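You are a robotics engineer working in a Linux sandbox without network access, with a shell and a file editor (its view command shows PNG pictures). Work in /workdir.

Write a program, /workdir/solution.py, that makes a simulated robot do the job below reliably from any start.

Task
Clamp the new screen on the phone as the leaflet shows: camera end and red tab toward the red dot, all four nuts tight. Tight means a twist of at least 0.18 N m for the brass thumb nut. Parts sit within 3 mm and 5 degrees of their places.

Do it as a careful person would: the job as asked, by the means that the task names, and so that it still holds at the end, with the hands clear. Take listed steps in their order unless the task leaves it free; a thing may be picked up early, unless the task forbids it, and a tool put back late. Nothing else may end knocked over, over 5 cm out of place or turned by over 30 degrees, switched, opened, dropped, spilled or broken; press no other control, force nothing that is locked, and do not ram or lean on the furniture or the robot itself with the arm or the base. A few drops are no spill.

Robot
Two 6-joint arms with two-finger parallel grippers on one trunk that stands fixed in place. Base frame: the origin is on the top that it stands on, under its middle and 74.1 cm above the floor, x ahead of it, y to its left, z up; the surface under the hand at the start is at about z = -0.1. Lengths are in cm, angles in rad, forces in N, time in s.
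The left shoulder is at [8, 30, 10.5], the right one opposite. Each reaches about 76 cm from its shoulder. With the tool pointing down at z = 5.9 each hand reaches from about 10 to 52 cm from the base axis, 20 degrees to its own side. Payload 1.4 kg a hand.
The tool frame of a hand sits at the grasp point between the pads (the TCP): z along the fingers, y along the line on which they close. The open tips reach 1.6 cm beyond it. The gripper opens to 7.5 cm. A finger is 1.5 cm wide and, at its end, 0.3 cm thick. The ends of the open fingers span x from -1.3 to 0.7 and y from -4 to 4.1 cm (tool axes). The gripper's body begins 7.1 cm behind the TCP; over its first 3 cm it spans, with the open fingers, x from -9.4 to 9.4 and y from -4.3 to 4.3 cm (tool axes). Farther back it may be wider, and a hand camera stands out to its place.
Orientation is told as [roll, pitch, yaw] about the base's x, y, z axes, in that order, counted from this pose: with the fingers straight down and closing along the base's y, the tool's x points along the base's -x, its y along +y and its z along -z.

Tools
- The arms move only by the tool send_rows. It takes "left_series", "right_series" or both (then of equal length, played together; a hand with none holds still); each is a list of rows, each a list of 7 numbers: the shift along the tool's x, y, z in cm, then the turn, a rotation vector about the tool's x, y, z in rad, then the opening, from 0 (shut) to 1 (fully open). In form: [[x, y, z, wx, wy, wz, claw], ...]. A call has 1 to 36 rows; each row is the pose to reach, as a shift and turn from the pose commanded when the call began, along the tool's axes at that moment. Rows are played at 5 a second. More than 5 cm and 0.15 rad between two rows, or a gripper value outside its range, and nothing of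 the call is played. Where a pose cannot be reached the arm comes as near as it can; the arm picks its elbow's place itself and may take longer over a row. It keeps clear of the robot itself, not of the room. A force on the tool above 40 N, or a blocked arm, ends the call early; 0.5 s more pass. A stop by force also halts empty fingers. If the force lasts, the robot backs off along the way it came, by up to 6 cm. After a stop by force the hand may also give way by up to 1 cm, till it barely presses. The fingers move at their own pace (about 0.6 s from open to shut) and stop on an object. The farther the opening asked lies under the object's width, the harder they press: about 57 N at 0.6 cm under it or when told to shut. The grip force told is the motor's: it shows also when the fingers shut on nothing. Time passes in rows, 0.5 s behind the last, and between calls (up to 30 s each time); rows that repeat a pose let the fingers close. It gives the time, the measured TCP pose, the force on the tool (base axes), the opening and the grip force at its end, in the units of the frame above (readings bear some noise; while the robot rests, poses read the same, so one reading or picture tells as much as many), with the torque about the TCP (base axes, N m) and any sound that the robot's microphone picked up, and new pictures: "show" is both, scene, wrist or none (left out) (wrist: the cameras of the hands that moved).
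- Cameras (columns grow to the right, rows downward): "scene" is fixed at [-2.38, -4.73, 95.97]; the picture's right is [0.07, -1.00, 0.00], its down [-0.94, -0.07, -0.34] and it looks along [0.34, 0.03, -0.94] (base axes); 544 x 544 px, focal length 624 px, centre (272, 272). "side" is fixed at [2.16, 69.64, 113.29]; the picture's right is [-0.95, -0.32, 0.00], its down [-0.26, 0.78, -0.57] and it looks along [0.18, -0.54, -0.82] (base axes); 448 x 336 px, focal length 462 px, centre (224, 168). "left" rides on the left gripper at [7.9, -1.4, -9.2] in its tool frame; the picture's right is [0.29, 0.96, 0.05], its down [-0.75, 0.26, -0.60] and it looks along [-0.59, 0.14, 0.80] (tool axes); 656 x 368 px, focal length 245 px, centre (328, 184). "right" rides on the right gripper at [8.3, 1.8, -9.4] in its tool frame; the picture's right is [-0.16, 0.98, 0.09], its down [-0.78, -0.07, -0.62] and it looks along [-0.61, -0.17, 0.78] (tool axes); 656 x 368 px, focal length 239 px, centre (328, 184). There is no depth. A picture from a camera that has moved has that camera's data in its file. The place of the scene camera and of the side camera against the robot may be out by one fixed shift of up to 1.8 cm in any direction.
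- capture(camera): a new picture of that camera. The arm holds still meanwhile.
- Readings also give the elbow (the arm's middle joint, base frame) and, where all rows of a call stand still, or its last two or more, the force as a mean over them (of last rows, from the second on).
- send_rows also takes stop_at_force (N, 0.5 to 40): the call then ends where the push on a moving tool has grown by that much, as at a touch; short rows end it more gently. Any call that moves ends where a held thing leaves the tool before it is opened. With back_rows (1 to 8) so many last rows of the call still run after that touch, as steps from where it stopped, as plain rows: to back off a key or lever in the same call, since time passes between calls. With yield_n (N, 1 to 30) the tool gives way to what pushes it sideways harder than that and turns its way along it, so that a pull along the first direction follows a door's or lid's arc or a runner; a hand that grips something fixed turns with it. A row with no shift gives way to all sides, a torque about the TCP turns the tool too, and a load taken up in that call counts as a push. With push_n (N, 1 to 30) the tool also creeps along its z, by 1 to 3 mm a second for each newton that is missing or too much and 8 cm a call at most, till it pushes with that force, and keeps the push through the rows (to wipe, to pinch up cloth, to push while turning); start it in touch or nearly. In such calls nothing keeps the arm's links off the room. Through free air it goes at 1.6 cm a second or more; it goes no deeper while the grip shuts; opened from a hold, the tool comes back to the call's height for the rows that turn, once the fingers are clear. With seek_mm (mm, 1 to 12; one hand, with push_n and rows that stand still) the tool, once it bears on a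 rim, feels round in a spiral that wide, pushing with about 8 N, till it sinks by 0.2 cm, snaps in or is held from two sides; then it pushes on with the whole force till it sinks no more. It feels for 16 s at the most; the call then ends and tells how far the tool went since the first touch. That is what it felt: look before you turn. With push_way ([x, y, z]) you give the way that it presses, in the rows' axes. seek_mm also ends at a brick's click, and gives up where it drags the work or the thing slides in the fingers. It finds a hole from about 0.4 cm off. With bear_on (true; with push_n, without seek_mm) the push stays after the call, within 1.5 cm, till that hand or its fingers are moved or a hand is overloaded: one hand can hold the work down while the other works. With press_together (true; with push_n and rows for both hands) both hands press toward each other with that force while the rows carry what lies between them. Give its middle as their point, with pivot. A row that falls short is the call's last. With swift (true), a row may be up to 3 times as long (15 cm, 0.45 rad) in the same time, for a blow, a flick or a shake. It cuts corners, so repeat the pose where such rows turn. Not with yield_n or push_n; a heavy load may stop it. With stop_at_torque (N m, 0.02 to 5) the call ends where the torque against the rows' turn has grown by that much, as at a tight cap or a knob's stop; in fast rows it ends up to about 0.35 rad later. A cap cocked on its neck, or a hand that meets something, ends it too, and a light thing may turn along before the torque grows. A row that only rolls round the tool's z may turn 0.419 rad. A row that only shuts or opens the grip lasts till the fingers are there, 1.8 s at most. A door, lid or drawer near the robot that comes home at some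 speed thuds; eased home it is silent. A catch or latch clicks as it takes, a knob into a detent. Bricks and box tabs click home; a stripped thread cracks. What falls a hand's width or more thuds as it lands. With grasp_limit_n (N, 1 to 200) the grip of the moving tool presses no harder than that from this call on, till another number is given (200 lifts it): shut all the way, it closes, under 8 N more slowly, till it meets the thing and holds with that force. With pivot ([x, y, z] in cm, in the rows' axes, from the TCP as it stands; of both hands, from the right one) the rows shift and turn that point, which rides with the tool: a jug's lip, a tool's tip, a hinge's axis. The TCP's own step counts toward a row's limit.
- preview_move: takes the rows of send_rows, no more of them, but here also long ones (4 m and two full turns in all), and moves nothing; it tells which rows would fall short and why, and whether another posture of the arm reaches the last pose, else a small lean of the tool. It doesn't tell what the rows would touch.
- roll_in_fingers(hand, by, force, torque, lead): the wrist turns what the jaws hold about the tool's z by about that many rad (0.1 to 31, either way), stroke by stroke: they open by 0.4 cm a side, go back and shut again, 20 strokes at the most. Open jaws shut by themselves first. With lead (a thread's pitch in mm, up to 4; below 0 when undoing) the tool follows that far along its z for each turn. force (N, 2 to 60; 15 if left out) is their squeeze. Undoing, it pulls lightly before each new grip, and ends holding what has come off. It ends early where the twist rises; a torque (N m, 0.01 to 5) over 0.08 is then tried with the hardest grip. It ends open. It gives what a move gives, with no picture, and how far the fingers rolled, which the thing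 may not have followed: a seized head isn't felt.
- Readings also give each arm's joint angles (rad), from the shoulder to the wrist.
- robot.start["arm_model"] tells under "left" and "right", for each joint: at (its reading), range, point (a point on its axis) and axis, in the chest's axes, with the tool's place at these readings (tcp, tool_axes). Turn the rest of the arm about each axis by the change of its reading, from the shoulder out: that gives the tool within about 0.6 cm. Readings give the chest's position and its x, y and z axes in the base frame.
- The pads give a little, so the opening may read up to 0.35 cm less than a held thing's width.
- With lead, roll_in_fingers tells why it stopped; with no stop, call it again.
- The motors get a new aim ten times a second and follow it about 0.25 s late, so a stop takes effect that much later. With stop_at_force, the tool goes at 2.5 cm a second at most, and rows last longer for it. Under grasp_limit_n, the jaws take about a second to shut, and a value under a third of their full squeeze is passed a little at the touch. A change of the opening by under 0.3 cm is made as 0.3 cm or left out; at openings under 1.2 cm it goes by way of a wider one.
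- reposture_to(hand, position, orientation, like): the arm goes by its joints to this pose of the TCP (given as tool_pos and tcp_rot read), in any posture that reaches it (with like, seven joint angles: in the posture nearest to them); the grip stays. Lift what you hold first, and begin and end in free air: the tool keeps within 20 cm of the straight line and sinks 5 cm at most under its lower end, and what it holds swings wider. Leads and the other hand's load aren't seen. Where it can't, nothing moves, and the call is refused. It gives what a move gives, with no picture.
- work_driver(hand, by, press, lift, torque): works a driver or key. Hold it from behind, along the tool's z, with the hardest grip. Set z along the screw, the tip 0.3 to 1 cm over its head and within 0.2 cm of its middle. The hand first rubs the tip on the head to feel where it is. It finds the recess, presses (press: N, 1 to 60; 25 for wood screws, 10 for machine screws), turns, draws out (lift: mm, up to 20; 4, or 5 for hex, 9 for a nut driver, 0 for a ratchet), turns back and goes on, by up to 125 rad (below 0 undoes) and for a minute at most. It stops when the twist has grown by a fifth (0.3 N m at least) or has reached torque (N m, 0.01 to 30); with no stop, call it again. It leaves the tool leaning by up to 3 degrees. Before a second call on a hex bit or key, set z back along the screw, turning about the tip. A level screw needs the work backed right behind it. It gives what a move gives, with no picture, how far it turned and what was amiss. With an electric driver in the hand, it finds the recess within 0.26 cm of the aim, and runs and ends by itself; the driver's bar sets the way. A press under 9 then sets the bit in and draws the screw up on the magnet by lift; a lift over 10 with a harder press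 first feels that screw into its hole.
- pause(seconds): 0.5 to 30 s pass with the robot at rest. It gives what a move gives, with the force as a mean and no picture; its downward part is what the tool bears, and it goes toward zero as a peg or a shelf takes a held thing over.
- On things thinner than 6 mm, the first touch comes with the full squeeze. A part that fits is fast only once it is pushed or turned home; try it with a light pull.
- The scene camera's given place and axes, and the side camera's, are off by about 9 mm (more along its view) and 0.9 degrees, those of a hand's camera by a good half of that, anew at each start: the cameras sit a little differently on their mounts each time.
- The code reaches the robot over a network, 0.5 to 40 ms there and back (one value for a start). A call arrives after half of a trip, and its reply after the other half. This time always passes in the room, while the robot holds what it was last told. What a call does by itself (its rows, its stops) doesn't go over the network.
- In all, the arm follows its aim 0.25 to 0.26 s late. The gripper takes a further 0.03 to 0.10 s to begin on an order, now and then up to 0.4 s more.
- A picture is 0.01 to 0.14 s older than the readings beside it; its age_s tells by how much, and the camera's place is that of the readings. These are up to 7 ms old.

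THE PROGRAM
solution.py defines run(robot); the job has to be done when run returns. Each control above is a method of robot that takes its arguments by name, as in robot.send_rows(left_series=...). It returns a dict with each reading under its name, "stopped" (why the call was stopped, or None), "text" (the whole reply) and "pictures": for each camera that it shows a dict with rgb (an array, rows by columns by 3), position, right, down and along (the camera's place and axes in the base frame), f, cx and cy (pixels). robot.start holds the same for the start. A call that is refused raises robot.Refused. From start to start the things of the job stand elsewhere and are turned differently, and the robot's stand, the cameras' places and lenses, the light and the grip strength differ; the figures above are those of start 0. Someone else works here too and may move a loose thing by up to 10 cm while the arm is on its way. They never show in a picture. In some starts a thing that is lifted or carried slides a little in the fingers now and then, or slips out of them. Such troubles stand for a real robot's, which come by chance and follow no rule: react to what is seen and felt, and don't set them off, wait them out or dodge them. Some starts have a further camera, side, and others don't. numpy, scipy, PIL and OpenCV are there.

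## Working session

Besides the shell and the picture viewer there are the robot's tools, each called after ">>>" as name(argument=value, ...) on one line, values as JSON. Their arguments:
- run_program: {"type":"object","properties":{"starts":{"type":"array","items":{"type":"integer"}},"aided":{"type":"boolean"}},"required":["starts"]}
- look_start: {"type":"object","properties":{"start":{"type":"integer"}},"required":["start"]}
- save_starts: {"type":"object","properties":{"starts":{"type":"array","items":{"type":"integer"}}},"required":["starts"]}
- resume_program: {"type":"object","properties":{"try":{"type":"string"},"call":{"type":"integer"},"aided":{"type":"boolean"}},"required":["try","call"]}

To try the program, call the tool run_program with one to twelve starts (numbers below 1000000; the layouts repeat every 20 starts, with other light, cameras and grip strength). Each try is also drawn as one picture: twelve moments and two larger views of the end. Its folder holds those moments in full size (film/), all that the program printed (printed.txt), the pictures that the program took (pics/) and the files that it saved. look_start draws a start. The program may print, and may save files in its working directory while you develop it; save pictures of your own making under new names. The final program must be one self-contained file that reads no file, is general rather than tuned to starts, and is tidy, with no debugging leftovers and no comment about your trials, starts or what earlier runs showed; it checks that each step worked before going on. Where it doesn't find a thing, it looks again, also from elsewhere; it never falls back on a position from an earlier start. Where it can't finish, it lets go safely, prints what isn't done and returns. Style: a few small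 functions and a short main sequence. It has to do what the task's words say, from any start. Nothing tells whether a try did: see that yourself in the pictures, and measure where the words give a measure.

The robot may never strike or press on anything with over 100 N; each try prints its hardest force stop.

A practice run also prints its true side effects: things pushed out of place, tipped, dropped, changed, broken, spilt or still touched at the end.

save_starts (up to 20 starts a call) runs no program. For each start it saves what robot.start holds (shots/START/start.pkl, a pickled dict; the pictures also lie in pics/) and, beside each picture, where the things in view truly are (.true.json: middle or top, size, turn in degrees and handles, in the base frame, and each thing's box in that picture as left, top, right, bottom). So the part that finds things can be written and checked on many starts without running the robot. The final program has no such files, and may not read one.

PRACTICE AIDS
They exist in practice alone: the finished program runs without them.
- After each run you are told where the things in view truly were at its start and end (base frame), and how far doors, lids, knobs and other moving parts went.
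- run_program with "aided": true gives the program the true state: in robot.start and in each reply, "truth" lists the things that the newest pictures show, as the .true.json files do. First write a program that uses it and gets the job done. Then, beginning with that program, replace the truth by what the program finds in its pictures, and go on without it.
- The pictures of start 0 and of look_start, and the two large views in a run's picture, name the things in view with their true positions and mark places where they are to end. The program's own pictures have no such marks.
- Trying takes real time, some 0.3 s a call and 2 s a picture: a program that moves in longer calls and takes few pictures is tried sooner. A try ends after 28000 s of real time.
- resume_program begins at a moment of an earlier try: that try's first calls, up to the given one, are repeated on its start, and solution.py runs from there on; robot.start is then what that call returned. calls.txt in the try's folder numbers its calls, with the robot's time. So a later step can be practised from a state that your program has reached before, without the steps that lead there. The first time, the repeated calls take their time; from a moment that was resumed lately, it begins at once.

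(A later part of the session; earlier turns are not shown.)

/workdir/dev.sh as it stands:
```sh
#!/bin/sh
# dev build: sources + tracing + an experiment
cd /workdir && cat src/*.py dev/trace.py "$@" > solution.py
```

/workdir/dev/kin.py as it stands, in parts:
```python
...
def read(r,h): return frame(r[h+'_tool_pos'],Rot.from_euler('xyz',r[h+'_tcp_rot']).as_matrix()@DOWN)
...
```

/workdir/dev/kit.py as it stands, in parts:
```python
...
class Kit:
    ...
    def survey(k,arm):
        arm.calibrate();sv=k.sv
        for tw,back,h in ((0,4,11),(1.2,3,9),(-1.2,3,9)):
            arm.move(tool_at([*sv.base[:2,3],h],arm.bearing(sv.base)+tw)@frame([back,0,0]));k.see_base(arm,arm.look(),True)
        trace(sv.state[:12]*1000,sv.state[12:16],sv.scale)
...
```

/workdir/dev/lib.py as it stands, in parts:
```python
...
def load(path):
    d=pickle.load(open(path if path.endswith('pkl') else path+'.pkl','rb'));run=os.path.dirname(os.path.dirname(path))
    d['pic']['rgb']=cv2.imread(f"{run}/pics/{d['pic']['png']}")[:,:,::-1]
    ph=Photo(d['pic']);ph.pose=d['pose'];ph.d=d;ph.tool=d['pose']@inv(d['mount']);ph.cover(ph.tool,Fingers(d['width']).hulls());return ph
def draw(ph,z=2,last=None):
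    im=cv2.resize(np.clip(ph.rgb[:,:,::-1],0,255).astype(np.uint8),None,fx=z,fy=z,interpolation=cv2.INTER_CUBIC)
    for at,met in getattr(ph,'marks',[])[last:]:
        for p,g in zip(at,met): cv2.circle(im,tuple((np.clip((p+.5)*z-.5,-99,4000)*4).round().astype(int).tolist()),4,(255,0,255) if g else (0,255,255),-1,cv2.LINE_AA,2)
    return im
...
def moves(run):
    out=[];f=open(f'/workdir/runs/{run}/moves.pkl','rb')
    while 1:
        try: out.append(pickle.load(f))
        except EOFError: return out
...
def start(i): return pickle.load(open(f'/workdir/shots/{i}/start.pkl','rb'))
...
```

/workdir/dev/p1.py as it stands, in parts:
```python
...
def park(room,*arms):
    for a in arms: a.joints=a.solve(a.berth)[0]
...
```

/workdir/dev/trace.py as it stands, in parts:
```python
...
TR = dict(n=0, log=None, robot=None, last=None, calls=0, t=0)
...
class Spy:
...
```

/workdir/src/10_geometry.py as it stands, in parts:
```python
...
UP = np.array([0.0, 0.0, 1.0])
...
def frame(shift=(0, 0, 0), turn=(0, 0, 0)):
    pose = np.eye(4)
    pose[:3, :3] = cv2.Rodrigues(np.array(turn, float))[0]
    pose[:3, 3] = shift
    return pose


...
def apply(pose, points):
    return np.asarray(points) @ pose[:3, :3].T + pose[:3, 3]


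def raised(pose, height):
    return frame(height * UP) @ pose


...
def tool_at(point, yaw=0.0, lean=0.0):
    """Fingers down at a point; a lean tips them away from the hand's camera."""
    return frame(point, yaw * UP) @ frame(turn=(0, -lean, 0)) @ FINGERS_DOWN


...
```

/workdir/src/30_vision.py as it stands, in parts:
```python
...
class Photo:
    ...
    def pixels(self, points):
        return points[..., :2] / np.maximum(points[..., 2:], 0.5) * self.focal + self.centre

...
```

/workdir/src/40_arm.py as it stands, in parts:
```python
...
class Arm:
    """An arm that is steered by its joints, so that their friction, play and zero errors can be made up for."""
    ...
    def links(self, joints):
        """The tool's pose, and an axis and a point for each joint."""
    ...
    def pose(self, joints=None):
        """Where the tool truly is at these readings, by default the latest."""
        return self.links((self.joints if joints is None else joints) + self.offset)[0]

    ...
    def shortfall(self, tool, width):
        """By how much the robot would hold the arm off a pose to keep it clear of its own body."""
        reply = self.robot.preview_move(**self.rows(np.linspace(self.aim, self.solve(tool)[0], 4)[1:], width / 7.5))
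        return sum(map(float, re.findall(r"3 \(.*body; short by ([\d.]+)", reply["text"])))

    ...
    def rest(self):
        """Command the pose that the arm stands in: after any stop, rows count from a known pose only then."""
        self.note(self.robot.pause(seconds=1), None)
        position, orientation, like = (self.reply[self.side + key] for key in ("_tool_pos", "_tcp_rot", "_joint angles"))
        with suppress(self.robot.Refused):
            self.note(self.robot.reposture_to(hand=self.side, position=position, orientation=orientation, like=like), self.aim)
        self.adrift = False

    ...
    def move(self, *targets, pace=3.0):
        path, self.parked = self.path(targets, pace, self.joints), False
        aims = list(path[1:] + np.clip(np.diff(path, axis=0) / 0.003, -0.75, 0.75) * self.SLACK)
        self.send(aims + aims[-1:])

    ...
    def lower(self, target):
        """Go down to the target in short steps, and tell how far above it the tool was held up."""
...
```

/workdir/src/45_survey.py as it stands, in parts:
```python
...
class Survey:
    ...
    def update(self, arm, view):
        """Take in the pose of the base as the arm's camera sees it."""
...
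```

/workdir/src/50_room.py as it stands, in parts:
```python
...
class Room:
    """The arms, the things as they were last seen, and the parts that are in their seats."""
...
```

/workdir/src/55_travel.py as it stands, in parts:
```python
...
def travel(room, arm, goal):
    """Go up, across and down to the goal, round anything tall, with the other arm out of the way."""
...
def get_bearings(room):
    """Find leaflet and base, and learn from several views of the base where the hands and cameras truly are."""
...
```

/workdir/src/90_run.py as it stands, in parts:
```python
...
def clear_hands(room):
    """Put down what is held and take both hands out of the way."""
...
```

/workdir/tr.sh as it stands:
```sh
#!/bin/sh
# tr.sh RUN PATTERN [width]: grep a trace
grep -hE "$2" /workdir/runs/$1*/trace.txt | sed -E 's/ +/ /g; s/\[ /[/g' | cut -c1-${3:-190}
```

View /workdir/v/a.png

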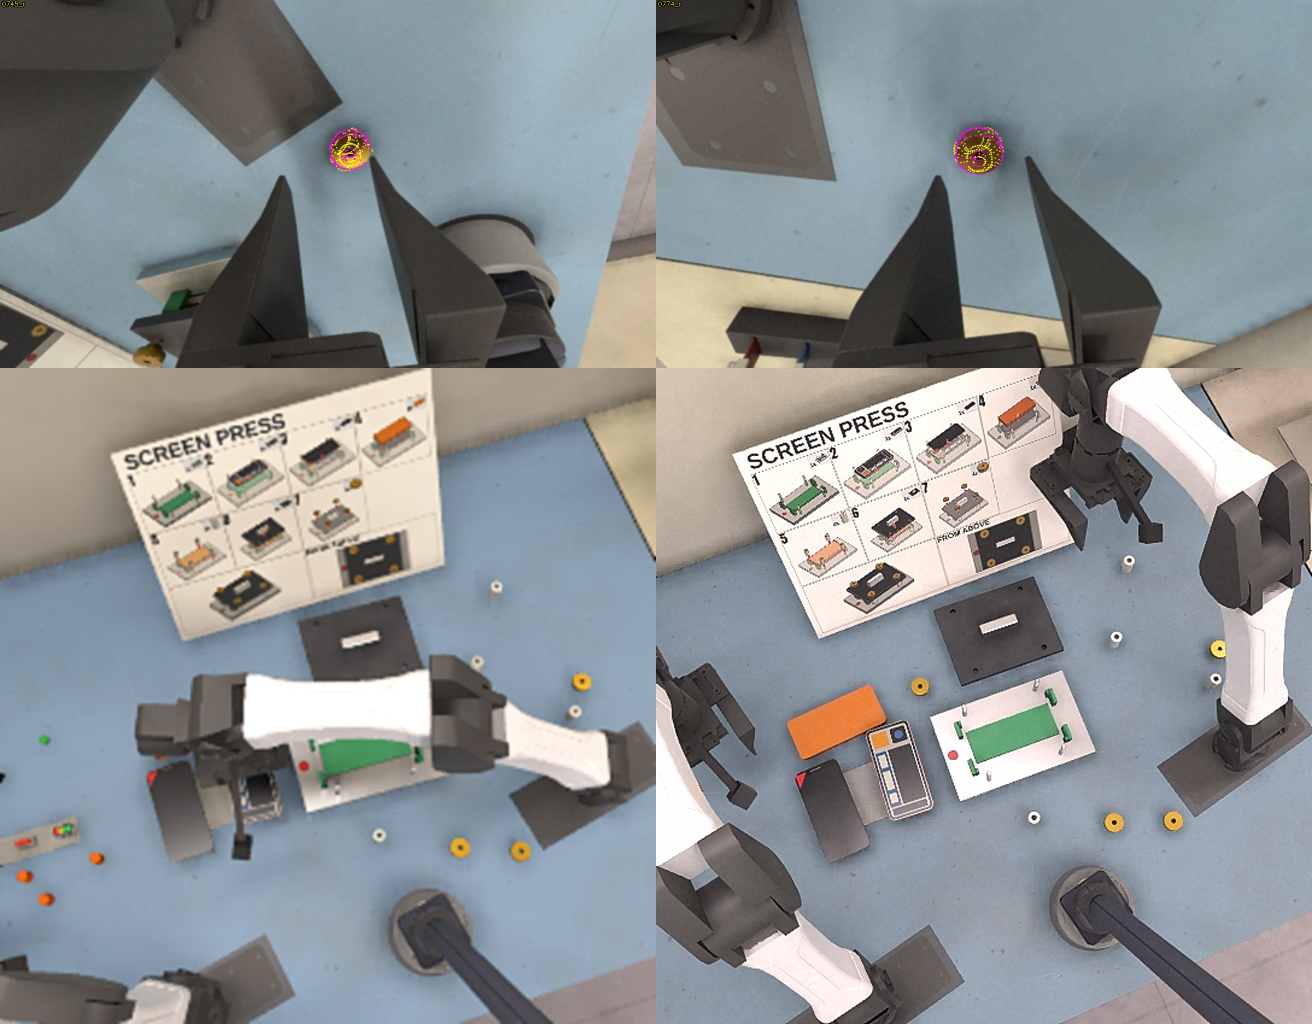

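```bash
cd /workdir && cat > dev/contact2.py <<'EOF'
exec(open('/workdir/dev/lib.py').read())
for m in moves(sys.argv[1]):
    n,side,aim,j,F,T,(pose,J)=m
    F=np.array(F);T=np.array(T)*100
    if norm(F)>25:
        r=np.cross(F,T)/(F@F);p=pose[:3,3]+r
        print(n,side,F,T,'tcp',pose[:3,3],'line at z=14',p+F*(14-p[2])/F[2],'tool',apply(inv(pose),p+F*(14-p[2])/F[2]))
EOF
python3 dev/contact2.py 035_start70; grep -l "robot's body" runs/*/trace.txt runs/*/printed.txt 2>/dev/null; ./tr.sh 035_start79 'PLAN|TROUBLE' 160 | grep -B1 TROUBLE;  ./tr.sh 035_start73 'PLAN|TROUBLE' 160 | grep -B1 TROUBLE; ./tr.sh 035_start69 'PLAN|TROUBLE' 160 | grep -B1 'out of'
```

```text
744 right [ 0.9  5.  32.8] [-65. -57.  12.] tcp [  2.305 -16.783   6.898] line at z=14 [  4.245 -17.684  14.   ] tool [ 0.178 -2.58  -6.952]
923 right [ 1.9  5.5 32.4] [-67. -62.  -6.] tcp [  2.203 -16.63    6.935] line at z=14 [  4.427 -17.463  14.   ] tool [-0.111 -2.727 -6.936]
1007 right [ 2.1  2.5 33.8] [-55. -70.  16.] tcp [  2.312 -17.232   6.916] line at z=14 [  4.839 -18.349  14.   ] tool [ 0.169 -3.166 -6.911]
1097 right [ 0.6  1.9 31.9] [-54. -62.  15.] tcp [  2.165 -17.233   6.94 ] line at z=14 [  4.261 -18.511  14.   ] tool [ 0.49  -2.783 -6.919]
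1188 right [ 2.2  1.3 34.1] [-56. -69.  15.] tcp [  2.341 -17.352   6.893] line at z=14 [  4.833 -18.74   14.   ] tool [ 0.459 -3.252 -6.918]
1275 right [ 1.6  2.7 32.5] [-54. -70.  14.] tcp [  2.39  -17.352   6.911] line at z=14 [  4.907 -18.432  14.   ] tool [ 0.134 -3.167 -6.908]
runs/008_start13/trace.txt
runs/026_start9/trace.txt
runs/027_start52/trace.txt
runs/028_start65/trace.txt
runs/031_start72/trace.txt
runs/031_start73/trace.txt
runs/031_start77/trace.txt
runs/031_start88/trace.txt
runs/035_start69/trace.txt
runs/035_start70/trace.txt
runs/035_start73/trace.txt
runs/035_start79/trace.txt
runs/035_start70/printed.txt
[114 118s] PLAN screen 12.127 left -0.2 ([22.3, 34.1], 17, -0.3) ([28.0, -15.0], 50, 2.1) None
[123 138s] TROUBLE the left arm was stopped (stopped in row 5 (left hand): the held thing left the tool; the commanded pose is now the measured one) 
--
[169 180s] PLAN screen 3.526 left 0.2 ([41.7, 37.2], 36, -1.0) ([22.3, 9.9], 26, -0.7) (0, 0, 1.3)
[180 202s] TROUBLE the left arm was stopped (stopped in row 17 (left hand): the held thing left the tool; the commanded pose is now the measured one) 
[187 213s] PLAN screen 6.221 left 0 ([23.6, 12.9], 25, -0.7) ([22.3, 9.9], 26, -0.7) (0, 0, 1.3)
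[197 229s] TROUBLE the left arm was stopped (stopped in row 5 (left hand): the held thing left the tool; the commanded pose is now the measured one) 
--
[298 293s] PLAN sleeve 0.527 right 0 ([9.9, 6.1], 36, 0.1) ([17.6, 4.7], 37, 1.5) (5.029, -4.623, 0)
[301 306s] TROUBLE the sleeve is not where it was 
--
[465 419s] PLAN sleeve 0.467 left 0 ([12.2, -9.8], 40, -0.2) ([26.7, 15.3], 25, 1.4) (-5.029, 4.623, 0)
[475 440s] TROUBLE the left arm was stopped (out of reach) 
--
[605 509s] PLAN sleeve 0.683 left 0 ([12.2, -9.7], 40, 0.2) ([17.2, 15.2], 19, 1.3) (-5.029, -4.623, 0)
[614 523s] TROUBLE the left arm was stopped (out of reach) 
[105 102s] PLAN screen 3.623 left 0.2 ([32.3, 39.3], 28, -0.3) ([20.0, -3.7], 37, 1.3) (0, 0, 1.3)
[128 130s] TROUBLE the screen does not lie in its seat 
--
[384 393s] PLAN nut 2.626 right 0 ([11.9, -19.3], 12, -1.1) ([15.6, -8.9], 23, 1.8) (5.029, 4.623, 3.56)
[390 407s] TROUBLE the right arm was stopped (out of reach) 
[761 740s] PLAN nut 9.671 right 0 ([11.0, 15.8], 46, -1.5) ([16.0, 12.0], 43, 1.4) None
[762 745s] TROUBLE the right arm was stopped (out of reach) 
```

```bash
cd /workdir && for r in 026_start9 027_start52 028_start65 035_start69 035_start73 035_start79; do echo == $r; grep -B2 "robot's body" runs/$r/trace.txt | grep -v TROUBLE | cut -c1-520 | head -7; done
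```

```text
== 026_start9
[391 520s] PLAN nut 1.612 left 0 ([11.2, 15.4], 16, 0.4) ([32.1, 9.3], 33, 1.8) (5.029, 4.623, 3.56)
[392 525s]   mv r [ 30.16 -35.28  11.69] lag [  9  10 -23  13 -13 -12] F [-1.7, 1.0, -0.8] w 4.01 0.0 
[393 528s]   mv l [16.06 31.88 11.61] lag [0 0 0 0 0 0] F [1.5, 1.7, 2.4] w 4.01 0.0 [('left hand out of reach, approached as far as the arm can', "row 10 (row 10: the arm would meet the robot's body; short by 1.8 cm and 0.105 rad)")]
== 027_start52
[210 290s]   mv l [20.54 48.48 11.91] lag [ -7  13 -19   0 -20 -13] F [-1.2, -3.0, -1.6] w 2.31 0.0 
[210 290s]   detour -0.25 1.5 [array([ 29.9 , -15.41,  10.79])]
[211 296s]   mv r [  9.64 -17.46   7.62] lag [0 0 0 0 0 0] F [-0.8, -0.1, 1.9] w 3.14 0.0 [('right hand out of reach, approached as far as the arm can', "row 24 (row 24: the arm would meet the robot's body; short by 0.6 cm and 0.0 rad)")]
== 028_start65
[370 533s] PLAN lying sleeve 9.112 left -0.65 ([-9.2, 8.5], 26, -1.1) ([10.6, 11.6], 19, 0.8) None
[370 533s]   detour 2.649 1.5 [array([-15.34,   1.01,  10.39])]
[371 538s]   mv l [13.22 38.2  11.68] lag [0 0 0 0 0 0] F [0.0, 1.3, 1.6] w 3.1 0.0 [('left hand out of reach, approached as far as the arm can', "row 8 (row 8: the arm would meet the robot's body; short by 1.0 cm and 0.07 rad)")]
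--
[378 545s] PLAN lying sleeve 11.112 left -0.65 ([-9.2, 8.5], 26, -1.1) ([10.6, 11.6], 19, 0.8) None
[378 545s]   detour 2.647 1.5 [array([-10.6 ,   7.45,  10.39])]
[379 550s]   mv l [13.36 38.3  11.6 ] lag [0 0 0 0 0 0] F [0.0, 0.8, 2.0] w 3.1 0.0 [('left hand out of reach, approached as far as the arm can', "row 8 (row 8: the arm would meet the robot's body; short by 1.0 cm and 0.052 rad)")]
== 035_start69
[760 740s]   mv l [20.55 48.27 11.67] lag [-13   5 -23  -3 -13  12] F [-0.7, -1.3, -0.9] w 4.16 0.0 
[761 740s] PLAN nut 9.671 right 0 ([11.0, 15.8], 46, -1.5) ([16.0, 12.0], 43, 1.4) None
[762 745s]   mv r [10.76 15.58  6.49] lag [0 0 0 0 0 0] F [-1.1, -4.7, 0.3] w 4.14 0.1 [('right hand out of reach, approached as far as the arm can', "row 22 (row 22: the arm would meet the robot's body; short by 0.4 cm and 0.0 rad)")]
== 035_start73
[388 406s]   mv r [ 11.51 -19.23   3.52] lag [ 11 -10  18 -21  13  14] F [3.2, -0.2, 1.5] w 3.91 0.1 
[389 406s]   see nut 0.885 64 [0.89, 0.56, 0.4] [-1.03  0.59  0.54  0.83  0.24 -0.  ] [([11.5, -19.3, -0.1], 36.0, 0)]
[390 407s]   mv r [ 11.36 -19.3    2.87] lag [0 0 0 0 0 0] F [1.7, -1.2, 0.8] w 3.91 0.1 [('right hand out of reach, approached as far as the arm can', "row 2 (row 2: the arm would meet the robot's body; short by 0.4 cm and 0.0 rad)")]
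== 035_start79
[473 438s]   mv l [ 13.03 -10.1    2.39] lag [ -6  29   9 -11  12 -11] F [0.2, -0.8, 1.1] w 3.01 0.0 
[474 439s]   mv l [12.91 -9.94  1.99] lag [  9  27  14   8  13 -13] F [-0.1, 1.8, 0.7] w 3.01 0.1 
[475 440s]   mv l [12.84 -9.88  1.92] lag [0 0 0 0 0 0] F [-0.3, 1.9, 1.6] w 3.01 0.0 [('left hand out of reach, approached as far as the arm can', "row 1 (row 1: the arm would meet the robot's body; short by 0.6 cm and 0.017 rad)")]
--
[612 521s]   mv l [ 12.77 -10.05   2.09] lag [ -8 -19  17 -18 -11  13] F [-0.3, -4.6, 0.9] w 3.15 0.1 
[613 522s]   mv l [ 12.8  -10.     1.97] lag [ -7  20  20 -22  -9  12] F [0.1, -1.1, 2.7] w 3.15 0.1 
[614 523s]   mv l [ 12.8  -10.06   1.88] lag [0 0 0 0 0 0] F [1.5, -0.6, 2.7] w 3.15 0.1 [('left hand out of reach, approached as far as the arm can', "row 1 (row 1: the arm would meet the robot's body; short by 0.5 cm and 0.017 rad)")]
```

```bash
cd /workdir && cat > dev/contact3.py <<'EOF'
exec(open('/workdir/dev/lib.py').read())
def bp(ph,uv,z):
    r=ph.pose[:3,:3]@np.r_[(np.array(uv)-ph.centre)/ph.focal,1];return ph.pose[:3,3]+r*(z-ph.pose[2,3])/r[2]
for n,pts in (('0745',[(247,165),(341,103)]),('0774',[(836-656,180),(690-656,167)])):
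    ph=load(f'runs/035_start70/dbg/{n}_r')
    for uv in pts: print(n,uv,[bp(ph,uv,z).round(1) for z in (-0.3,1.7,5)])
ims=[draw(load(f'runs/035_start70/dbg/{n}_r'),1) for n in ('0612','0621','0745','1369','1376','0772')]
cv2.imwrite('v/a.png',np.vstack([np.hstack(ims[k:k+2]) for k in (0,2,4)]))
EOF
python3 dev/contact3.py
```

```text
0745 (247, 165) [array([  9.4, -19.5,  -0.3]), array([  8. , -20. ,   1.7]), array([  5.7, -21. ,   5. ])]
0745 (341, 103) [array([  1. , -19.4,  -0.3]), array([  0.5, -19.9,   1.7]), array([ -0.2, -20.9,   5. ])]
0774 (180, 180) [array([  8.4, -40.9,  -0.3]), array([  9.5, -39.1,   1.7]), array([ 11.2, -36.1,   5. ])]
0774 (34, 167) [array([ -0.1, -41. ,  -0.3]), array([  2.2, -39.2,   1.7]), array([  6. , -36.2,   5. ])]
```

View /workdir/v/a.png

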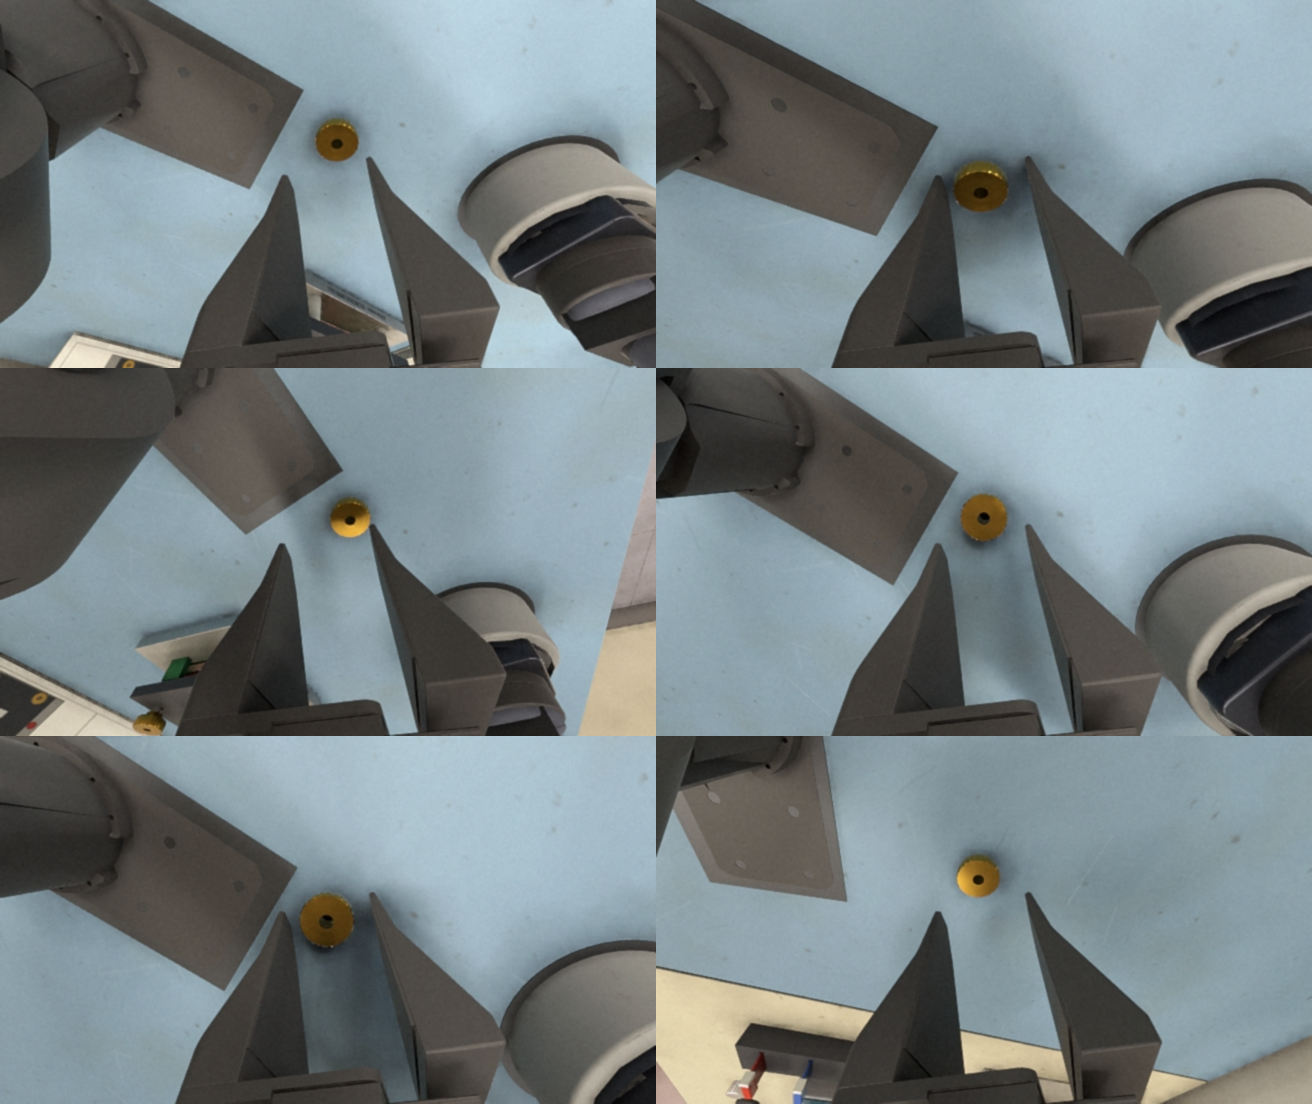

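```bash
cd /workdir && cat > dev/contact4.py <<'EOF'
exec(open('/workdir/dev/lib.py').read())
class R: start=start(10)
arm=Arm(R,'right')
ims=[]
for n in ('0612','0614','0743','0745','1187','0772'):
    ph=load(f'runs/035_start70/dbg/{n}_r');d=ph.d
    pose,axes,pts=arm.links(d['joints']+d['offset'])
    b=(d['joints']+d['offset'])[0]
    A=frame([*arm.points[0,:2],0],b*UP)
    im=np.clip(draw(ph,1)*1.7,0,255).astype(np.uint8)
    t=np.linspace(0,2*np.pi,90)
    for lat,col in ((3.5,(0,0,255)),(0,(0,255,0))):
        P=apply(inv(ph.pose)@A,np.c_[2+3.5*np.cos(t),lat+0*t,10.5+3.5*np.sin(t)])
        for p in ph.pixels(P[P[:,2]>0.6]): cv2.circle(im,(int(p[0]),int(p[1])),1,col,-1)
    P=apply(inv(ph.pose)@A,np.c_[3.5*np.cos(t),3.5*np.sin(t),0*t])
    for p in ph.pixels(P[P[:,2]>0.6]): cv2.circle(im,(int(p[0]),int(p[1])),1,(255,0,0),-1)
    ims.append(im)
cv2.imwrite('v/a.png',np.vstack([np.hstack(ims[k:k+2]) for k in (0,2,4)]))
EOF
python3 dev/contact4.py
```

```text
(no output)
```

View /workdir/v/a.png

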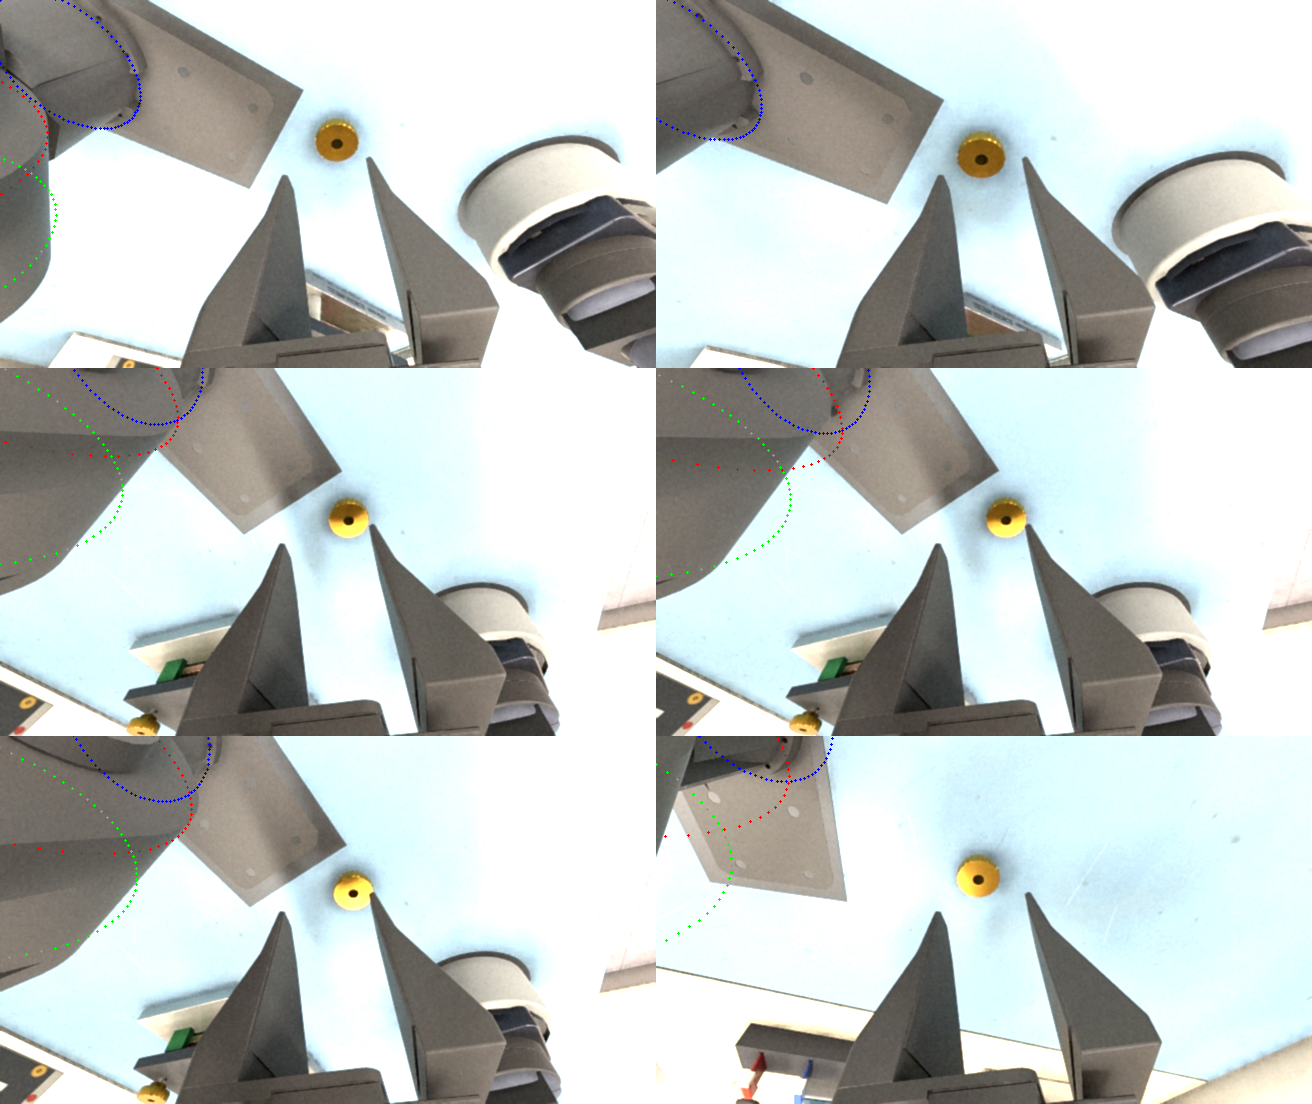

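```bash
cd /workdir && cat > dev/probe.py <<'EOF'
TR.update(cap=900)
def run(robot):
    robot = Spy(robot)
    room = Room(robot)
    get_bearings(room)
    park(room, *room.arms)
    which = int(round(room.survey.base[1, 3])) 
    arm = room.arms[0]
    ys = {13: (-15, -16.5), 5: (-18, -19.5), -1: (-17.2, -21)}[min((13, 5, -1), key=lambda k: abs(k - which))]
    arm.claw = 0.001
    travel(room, arm, tool_at([8, ys[0], 10.5], 0.0))
    for y in ys:
        for x in (12, 10.5, 9, 7.5, 6, 4.5, 3, 1.5):
            lean = 0
            top = tool_at([x, y, 9.5], 0.0)
            note = ''
            try:
                arm.move(raised(arm.pose(), max(0, 9.5 - arm.pose()[2, 3])), top)
                arm.lower(tool_at([x, y, 1.9], 0.0))
            except Trouble as e:
                note = re.findall(r"\(row.*?\)|\(hand.*?\)", arm.reply['text'])
                clear_hands.__globals__['print']
                for a in room.arms: a.rest()
            tip = apply(arm.pose(), [0, 0, 1.5])
            print(x, y, 'tip', tip, 'read', apply(arm.links(arm.joints)[0], [0, 0, 1.5]), arm.reply['left_ft_force'], note)
    arm.move(raised(arm.pose(), 5))
EOF
./dev.sh dev/probe.py
```

```text
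(no output)
```

>>> run_program(starts=[2,3,14], aided=true)

```text
start 2: the program crashed; ended at 260 s after 229 calls; force stops 0; side effects: none; picture: runs/036_start2/film.png
truly, at the start (base frame, cm): press base middle [22.5, 12.9, 2.3], turned 6.0 degrees; screenless phone middle [33.2, 26.7, 1.0], turned 163.0 degrees; red-tabbed screen middle [32.8, 39.0, 0.8], turned -178.0 degrees; orange press pad middle [46.8, 29.2, -0.3], turned -94.0 degrees; press plate middle [43.4, 7.3, 0.9], turned -92.0 degrees; white stop sleeve middle [30.8, -0.5, 0.6], turned 125.0 degrees; white stop sleeve middle [26.7, -15.9, 0.6], turned -115.0 degrees; white stop sleeve middle [39.1, -21.2, 0.6], turned -179.0 degrees; white stop sleeve middle [22.3, -3.2, 0.6], turned -42.0 degrees; brass thumb nut middle [15.8, -20.6, -0.1], turned 10.0 degrees; brass thumb nut middle [38.2, -9.8, -0.1], turned 55.0 degrees; brass thumb nut middle [45.8, -8.6, -0.1], turned 93.0 degrees; brass thumb nut middle [52.0, -15.0, -0.1], turned 40.0 degrees; corner guard middle [30.7, 51.7, 0.2], turned -89.0 degrees; charge gauge middle [36.3, 54.1, 0.5], turned -95.0 degrees; torch block middle [40.4, 55.8, -0.1], turned -162.0 degrees
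truly, at the end (base frame, cm): press base middle [22.5, 12.9, 2.3], turned 6.0 degrees; screenless phone middle [33.2, 26.7, 1.0], turned 163.0 degrees; red-tabbed screen middle [32.8, 39.0, 0.8], turned -178.0 degrees; orange press pad middle [46.8, 29.2, -0.3], turned -94.0 degrees; press plate middle [43.4, 7.3, 0.9], turned -92.0 degrees; white stop sleeve middle [30.8, -0.5, 0.6], turned 125.0 degrees; white stop sleeve middle [26.7, -15.9, 0.6], turned -115.0 degrees; white stop sleeve middle [39.1, -21.2, 0.6], turned -179.0 degrees; white stop sleeve middle [22.3, -3.2, 0.6], turned -42.0 degrees; brass thumb nut middle [15.8, -20.6, -0.1], turned 10.0 degrees; brass thumb nut middle [38.2, -9.8, -0.1], turned 55.0 degrees; brass thumb nut middle [45.8, -8.6, -0.1], turned 93.0 degrees; brass thumb nut middle [52.0, -15.0, -0.1], turned 40.0 degrees
12 -15 tip [ 11.98 -15.08   0.35] read [ 12.42 -15.16   0.09] [-0.4, 0.0, 1.9] 
10.5 -15 tip [ 10.51 -15.     0.31] read [ 10.94 -15.1    0.05] [1.4, -7.8, 0.8] 
9 -15 tip [  8.99 -14.86   0.43] read [  9.41 -14.97   0.17] [-0.6, 0.0, 1.9] 
7.5 -15 tip [  7.44 -14.87   0.2 ] read [  7.86 -14.99  -0.06] [0.6, -7.3, 2.5] 
6 -15 tip [  5.97 -15.07   0.38] read [  6.38 -15.21   0.12] [-0.6, -6.1, 1.4] 
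4.5 -15 tip [  4.47 -15.02   0.3 ] read [  4.87 -15.17   0.05] [-0.7, 1.6, 1.7] 
3 -15 tip [  3.03 -15.12   0.45] read [  3.42 -15.28   0.2 ] [0.4, -0.7, 2.0] 
1.5 -15 tip [  1.54 -15.05   0.38] read [  1.92 -15.23   0.13] [-0.6, -1.6, 1.6] 
12 -16.5 tip [ 12.04 -16.45   0.27] read [ 12.47 -16.51  -0.  ] [-0.9, 2.3, 2.1] 
10.5 -16.5 tip [ 10.51 -16.54   0.27] read [ 10.93 -16.62  -0.01] [-1.1, -1.3, 3.7] 
9 -16.5 tip [  8.95 -16.53   0.3 ] read [  9.37 -16.63   0.03] [1.2, -8.4, 0.1] 
Traceback (most recent call last):
  File "solution.py", line 1505, in run
    arm.lower(tool_at([x, y, 1.9], 0.0))
    ~~~~~~~~~^^^^^^^^^^^^^^^^^^^^^^^^^^^
  File "solution.py", line 676, in lower
    self.creep(raised(target, max(gaps[-1] - 0.4, -0.1)))
    ~~~~~~~~~~^^^^^^^^^^^^^^^^^^^^^^^^^^^^^^^^^^^^^^^^^^^
  File "solution.py", line 633, in creep
    self.nudge(step, 1 + int(norm(miss[:3]) / 0.5 + norm(miss[3:]) / 0.08))
    ~~~~~~~~~~^^^^^^^^^^^^^^^^^^^^^^^^^^^^^^^^^^^^^^^^^^^^^^^^^^^^^^^^^^^^^
  File "solution.py", line 628, in nudge
    self.send([self.joints + lead + way * abs(step) * min(1, k / rows) for k in range(1, rows + 2)])
    ~~~~~~~~~^^^^^^^^^^^^^^^^^^^^^^^^^^^^^^^^^^^^^^^^^^^^^^^^^^^^^^^^^^^^^^^^^^^^^^^^^^^^^^^^^^^^^^^
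  File "solution.py", line 590, in send
    raise Trouble(f"the {self.side} arm was stopped ({stopped})")
<run_path>.Trouble: the left arm was stopped (out of reach)

During handling of the above exception, another exception occurred:

Traceback (most recent call last):
  File "solution.py", line 1508, in run
    clear_hands.__globals__['print']
    ~~~~~~~~~~~~~~~~~~~~~~~^^^^^^^^^
KeyError: 'print'

start 3: the program crashed; ended at 96 s after 65 calls; force stops 0; side effects: the hand isn't clear of sp nut; picture: runs/036_start3/film.png
truly, at the start (base frame, cm): press base middle [26.0, 5.3, 2.8], turned 3.0 degrees; screenless phone middle [31.1, 18.4, 1.6], turned 167.0 degrees; red-tabbed screen middle [31.8, 27.7, 1.4], turned 178.0 degrees; orange press pad middle [41.6, 29.5, 0.3], turned -89.0 degrees; press plate middle [44.8, 3.3, 1.4], turned -88.0 degrees; white stop sleeve middle [44.4, -7.7, 1.1], turned 171.0 degrees; white stop sleeve middle [42.9, 14.9, 1.1], turned 130.0 degrees; white stop sleeve middle [25.5, -16.9, 1.1], turned -153.0 degrees; white stop sleeve middle [39.0, -23.2, 1.1], turned -105.0 degrees; brass thumb nut middle [12.0, -17.7, 0.4], turned 29.0 degrees; brass thumb nut middle [20.2, 16.1, 0.4], turned 121.0 degrees; brass thumb nut middle [32.7, -7.5, 0.4], turned 79.0 degrees; brass thumb nut middle [26.5, -6.4, 0.4], turned -107.0 degrees; green button middle [37.0, 45.4, 0.2], turned -40.0 degrees; torch block middle [44.3, 45.2, 0.5], turned 149.0 degrees; charge gauge middle [32.1, 45.9, 1.1], turned -91.0 degrees
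truly, at the end (base frame, cm): press base middle [26.0, 5.3, 2.8], turned 3.0 degrees; screenless phone middle [31.1, 18.4, 1.6], turned 167.0 degrees; red-tabbed screen middle [31.8, 27.7, 1.4], turned 178.0 degrees; orange press pad middle [41.6, 29.5, 0.3], turned -89.0 degrees; press plate middle [44.8, 3.3, 1.4], turned -88.0 degrees; white stop sleeve middle [44.4, -7.7, 1.1], turned 171.0 degrees; white stop sleeve middle [42.9, 14.9, 1.1], turned 130.0 degrees; white stop sleeve middle [25.5, -16.9, 1.1], turned -153.0 degrees; white stop sleeve middle [39.0, -23.2, 1.1], turned -105.0 degrees; brass thumb nut middle [12.0, -17.7, 0.4], turned 29.0 degrees; brass thumb nut middle [20.2, 16.1, 0.4], turned 121.0 degrees; brass thumb nut middle [32.7, -7.5, 0.4], turned 79.0 degrees; brass thumb nut middle [26.5, -6.4, 0.4], turned -107.0 degrees
12 -18 tip [ 11.88 -17.95   1.58] read [ 11.79 -18.35   1.96] [0.7, -3.3, 6.1] 
10.5 -18 tip [ 10.46 -18.03   1.58] read [ 10.36 -18.42   1.97] [1.3, -4.6, 6.4] 
Traceback (most recent call last):
  File "solution.py", line 1505, in run
    arm.lower(tool_at([x, y, 1.9], 0.0))
    ~~~~~~~~~^^^^^^^^^^^^^^^^^^^^^^^^^^^
  File "solution.py", line 676, in lower
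    self.creep(raised(target, max(gaps[-1] - 0.4, -0.1)))
    ~~~~~~~~~~^^^^^^^^^^^^^^^^^^^^^^^^^^^^^^^^^^^^^^^^^^^
  File "solution.py", line 633, in creep
    self.nudge(step, 1 + int(norm(miss[:3]) / 0.5 + norm(miss[3:]) / 0.08))
    ~~~~~~~~~~^^^^^^^^^^^^^^^^^^^^^^^^^^^^^^^^^^^^^^^^^^^^^^^^^^^^^^^^^^^^^
  File "solution.py", line 628, in nudge
    self.send([self.joints + lead + way * abs(step) * min(1, k / rows) for k in range(1, rows + 2)])
    ~~~~~~~~~^^^^^^^^^^^^^^^^^^^^^^^^^^^^^^^^^^^^^^^^^^^^^^^^^^^^^^^^^^^^^^^^^^^^^^^^^^^^^^^^^^^^^^^
  File "solution.py", line 590, in send
    raise Trouble(f"the {self.side} arm was stopped ({stopped})")
<run_path>.Trouble: the left arm was stopped (out of reach)

During handling of the above exception, another exception occurred:

Traceback (most recent call last):
  File "solution.py", line 1508, in run
    clear_hands.__globals__['print']
    ~~~~~~~~~~~~~~~~~~~~~~~^^^^^^^^^
KeyError: 'print'

start 14: the program crashed; ended at 82 s after 52 calls; force stops 0; side effects: none; picture: runs/036_start14/film.png
truly, at the start (base frame, cm): press base middle [22.4, -0.8, 2.1], turned 12.0 degrees; screenless phone middle [31.5, 23.1, 1.1], turned -166.0 degrees; red-tabbed screen middle [26.8, 33.9, 0.9], turned -179.0 degrees; orange press pad middle [47.1, 25.8, -0.2], turned -91.0 degrees; press plate middle [47.4, 3.6, 0.8], turned -177.0 degrees; white stop sleeve middle [46.4, -8.9, 0.5], turned -41.0 degrees; white stop sleeve middle [52.1, -10.8, 0.5], turned -121.0 degrees; white stop sleeve middle [22.5, -11.1, 0.5], turned 52.0 degrees; white stop sleeve middle [38.9, -20.5, 0.5], turned -67.0 degrees; brass thumb nut middle [23.8, -21.7, -0.1], turned -82.0 degrees; brass thumb nut middle [31.7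, 8.9, -0.1], turned 70.0 degrees; brass thumb nut middle [29.0, -16.1, -0.1], turned 125.0 degrees; brass thumb nut middle [35.7, -13.2, -0.1], turned 42.0 degrees; green button middle [35.6, 45.7, -0.2], turned -92.0 degrees; torch block middle [34.7, 53.3, 0.1], turned 133.0 degrees; lamp lens middle [45.9, 55.7, -0.2], turned -123.0 degrees
truly, at the end (base frame, cm): press base middle [22.4, -0.8, 2.1], turned 12.0 degrees; screenless phone middle [31.5, 23.1, 1.1], turned -166.0 degrees; red-tabbed screen middle [26.8, 33.9, 0.9], turned -179.0 degrees; orange press pad middle [47.1, 25.8, -0.2], turned -91.0 degrees; press plate middle [47.4, 3.6, 0.8], turned -177.0 degrees; white stop sleeve middle [46.4, -8.9, 0.5], turned -41.0 degrees; white stop sleeve middle [52.1, -10.8, 0.5], turned -121.0 degrees; white stop sleeve middle [22.5, -11.1, 0.5], turned 52.0 degrees; white stop sleeve middle [38.9, -20.5, 0.5], turned -67.0 degrees; brass thumb nut middle [23.8, -21.7, -0.1], turned -82.0 degrees; brass thumb nut middle [31.7, 8.9, -0.1], turned 70.0 degrees; brass thumb nut middle [29.0, -16.1, -0.1], turned 125.0 degrees; brass thumb nut middle [35.7, -13.2, -0.1], turned 42.0 degrees
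12 -17.2 tip [ 11.97 -17.21   0.29] read [ 12.02 -18.26   0.43] [2.1, -7.6, 0.9] 
Traceback (most recent call last):
  File "solution.py", line 1505, in run
    arm.lower(tool_at([x, y, 1.9], 0.0))
    ~~~~~~~~~^^^^^^^^^^^^^^^^^^^^^^^^^^^
  File "solution.py", line 676, in lower
    self.creep(raised(target, max(gaps[-1] - 0.4, -0.1)))
    ~~~~~~~~~~^^^^^^^^^^^^^^^^^^^^^^^^^^^^^^^^^^^^^^^^^^^
  File "solution.py", line 633, in creep
    self.nudge(step, 1 + int(norm(miss[:3]) / 0.5 + norm(miss[3:]) / 0.08))
    ~~~~~~~~~~^^^^^^^^^^^^^^^^^^^^^^^^^^^^^^^^^^^^^^^^^^^^^^^^^^^^^^^^^^^^^
  File "solution.py", line 628, in nudge
    self.send([self.joints + lead + way * abs(step) * min(1, k / rows) for k in range(1, rows + 2)])
    ~~~~~~~~~^^^^^^^^^^^^^^^^^^^^^^^^^^^^^^^^^^^^^^^^^^^^^^^^^^^^^^^^^^^^^^^^^^^^^^^^^^^^^^^^^^^^^^^
  File "solution.py", line 590, in send
    raise Trouble(f"the {self.side} arm was stopped ({stopped})")
<run_path>.Trouble: the left arm was stopped (out of reach)

During handling of the above exception, another exception occurred:

Traceback (most recent call last):
  File "solution.py", line 1508, in run
    clear_hands.__globals__['print']
    ~~~~~~~~~~~~~~~~~~~~~~~^^^^^^^^^
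KeyError: 'print'
```

```bash
cd /workdir && for s in 2 3 14; do tail -2 runs/036_start$s/trace.txt | cut -c1-260; done; cat > dev/probe.py <<'EOF'
TR.update(cap=900)
def run(robot):
    robot = Spy(robot)
    room = Room(robot)
    park(room, *room.arms)
    arm = room.arms[0]
    arm.claw = 0.0
    travel(room, arm, tool_at([12, -10, 12], 0.0))
    for y in (-15, -16, -17, -18, -19, -20, -21):
        row = []
        for x in (12, 11, 10, 9, 7.5, 6, 4.5, 3, 2, 1):
            top = next((z for z in (8, 7, 6.5, 6, 5.5, 5, 4, 3, 2, 1, 0) if arm.shortfall(tool_at([x, y, z + 1.6], 0.0), 0)), -1)
            row.append(top)
        print(y, row)
EOF
./dev.sh dev/probe.py
```

```text
[228 259s]   mv l [  7.46 -16.47   2.5 ] lag [ -7  24  18 -25 -14  18] F [0.0, 0.3, 1.1] w 0.0 43.5 
[229 260s]   mv l [  7.55 -16.53   2.41] lag [0 0 0 0 0 0] F [-0.7, -0.3, 2.1] w 0.0 42.7 [('left hand out of reach, approached as far as the arm can', "row 1 (row 1: the arm would meet the robot's body; short by 0.4 cm and 0.0 rad)")]
[64 95s]   mv l [  9.02 -17.68   3.46] lag [  6 -40  21 -29 -12  -8] F [0.5, -7.5, 1.9] w 0.0 41.1 
[65 96s]   mv l [  8.9  -17.79   3.56] lag [0 0 0 0 0 0] F [1.7, -7.2, 0.1] w 0.0 40.8 [('left hand out of reach, approached as far as the arm can', "row 1 (row 1: the arm would meet the robot's body; short by 0.4 cm and 0.0 rad)")]
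[51 82s]   mv l [ 10.48 -17.21   2.01] lag [  8 -35  11 -16 -14 -15] F [2.7, -9.1, 1.1] w 0.0 38.9 
[52 82s]   mv l [ 10.33 -17.26   1.85] lag [0 0 0 0 0 0] F [1.6, -4.6, 1.2] w 0.0 38.6 [('left hand out of reach, approached as far as the arm can', "row 1 (row 1: the arm would meet the robot's body; short by 0.5 cm and 0.017 rad)")]
```

>>> run_program(starts=[2], aided=true)

```text
start 2: the program ran to its end; ended at 35 s after 733 calls; force stops 0; side effects: none; picture: runs/037_start2/film.png
truly, at the start (base frame, cm): press base middle [22.5, 12.9, 2.3], turned 6.0 degrees; screenless phone middle [33.2, 26.7, 1.0], turned 163.0 degrees; red-tabbed screen middle [32.8, 39.0, 0.8], turned -178.0 degrees; orange press pad middle [46.8, 29.2, -0.3], turned -94.0 degrees; press plate middle [43.4, 7.3, 0.9], turned -92.0 degrees; white stop sleeve middle [30.8, -0.5, 0.6], turned 125.0 degrees; white stop sleeve middle [26.7, -15.9, 0.6], turned -115.0 degrees; white stop sleeve middle [39.1, -21.2, 0.6], turned -179.0 degrees; white stop sleeve middle [22.3, -3.2, 0.6], turned -42.0 degrees; brass thumb nut middle [15.8, -20.6, -0.1], turned 10.0 degrees; brass thumb nut middle [38.2, -9.8, -0.1], turned 55.0 degrees; brass thumb nut middle [45.8, -8.6, -0.1], turned 93.0 degrees; brass thumb nut middle [52.0, -15.0, -0.1], turned 40.0 degrees; corner guard middle [30.7, 51.7, 0.2], turned -89.0 degrees; charge gauge middle [36.3, 54.1, 0.5], turned -95.0 degrees; torch block middle [40.4, 55.8, -0.1], turned -162.0 degrees
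truly, at the end (base frame, cm): press base middle [22.5, 12.9, 2.3], turned 6.0 degrees; screenless phone middle [33.2, 26.7, 1.0], turned 163.0 degrees; red-tabbed screen middle [32.8, 39.0, 0.8], turned -178.0 degrees; orange press pad middle [46.8, 29.2, -0.3], turned -94.0 degrees; press plate middle [43.4, 7.3, 0.9], turned -92.0 degrees; white stop sleeve middle [30.8, -0.5, 0.6], turned 125.0 degrees; white stop sleeve middle [26.7, -15.9, 0.6], turned -115.0 degrees; white stop sleeve middle [39.1, -21.2, 0.6], turned -179.0 degrees; white stop sleeve middle [22.3, -3.2, 0.6], turned -42.0 degrees; brass thumb nut middle [15.8, -20.6, -0.1], turned 10.0 degrees; brass thumb nut middle [38.2, -9.8, -0.1], turned 55.0 degrees; brass thumb nut middle [45.8, -8.6, -0.1], turned 93.0 degrees; brass thumb nut middle [52.0, -15.0, -0.1], turned 40.0 degrees
-15 [-1, -1, -1, -1, -1, -1, -1, -1, -1, -1]
-16 [-1, -1, -1, -1, -1, -1, -1, -1, -1, -1]
-17 [-1, -1, -1, -1, 0, 0, 0, -1, -1, 0]
-18 [-1, -1, -1, 0, 0, 1, 1, 1, 1, 1]
-19 [-1, -1, 1, 4, -1, -1, -1, -1, -1, -1]
-20 [-1, -1, 5.5, 5.5, 3, -1, -1, -1, -1, -1]
-21 [-1, 1, 5.5, 5, 1, 2, -1, -1, -1, -1]
```

```bash
cd /workdir && cat > dev/probe.py <<'EOF'
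TR.update(cap=900)
def run(robot):
    robot = Spy(robot)
    room = Room(robot)
    get_bearings(room)
    park(room, *room.arms)
    arm = room.arms[0]
    ys = (-17.2, -18.8) if room.survey.base[1, 3] > 6 else (-18, -20)
    arm.claw = 0.001
    travel(room, arm, tool_at([8, ys[0], 10.5], 0.0))
    for y in ys:
        for x in (8.5, 7, 5.5, 4, 2.5):
            note = ''
            try:
                arm.move(raised(arm.pose(), max(0, 8.5 - arm.pose()[2, 3])), tool_at([x, y, 8.5], 0.0))
                arm.lower(tool_at([x, y, 4], 0.0))
            except Trouble as e:
                note = re.findall(r"\(row.*?\)|\(hand.*?\)", arm.reply['text'])
                for a in room.arms: a.rest()
            print(x, y, 'tip', apply(arm.pose(), [0, 0, 1.5]), arm.reply['left_ft_force'], note)
    arm.move(raised(arm.pose(), 5))
EOF
./dev.sh dev/probe.py
```

```text
(no output)
```

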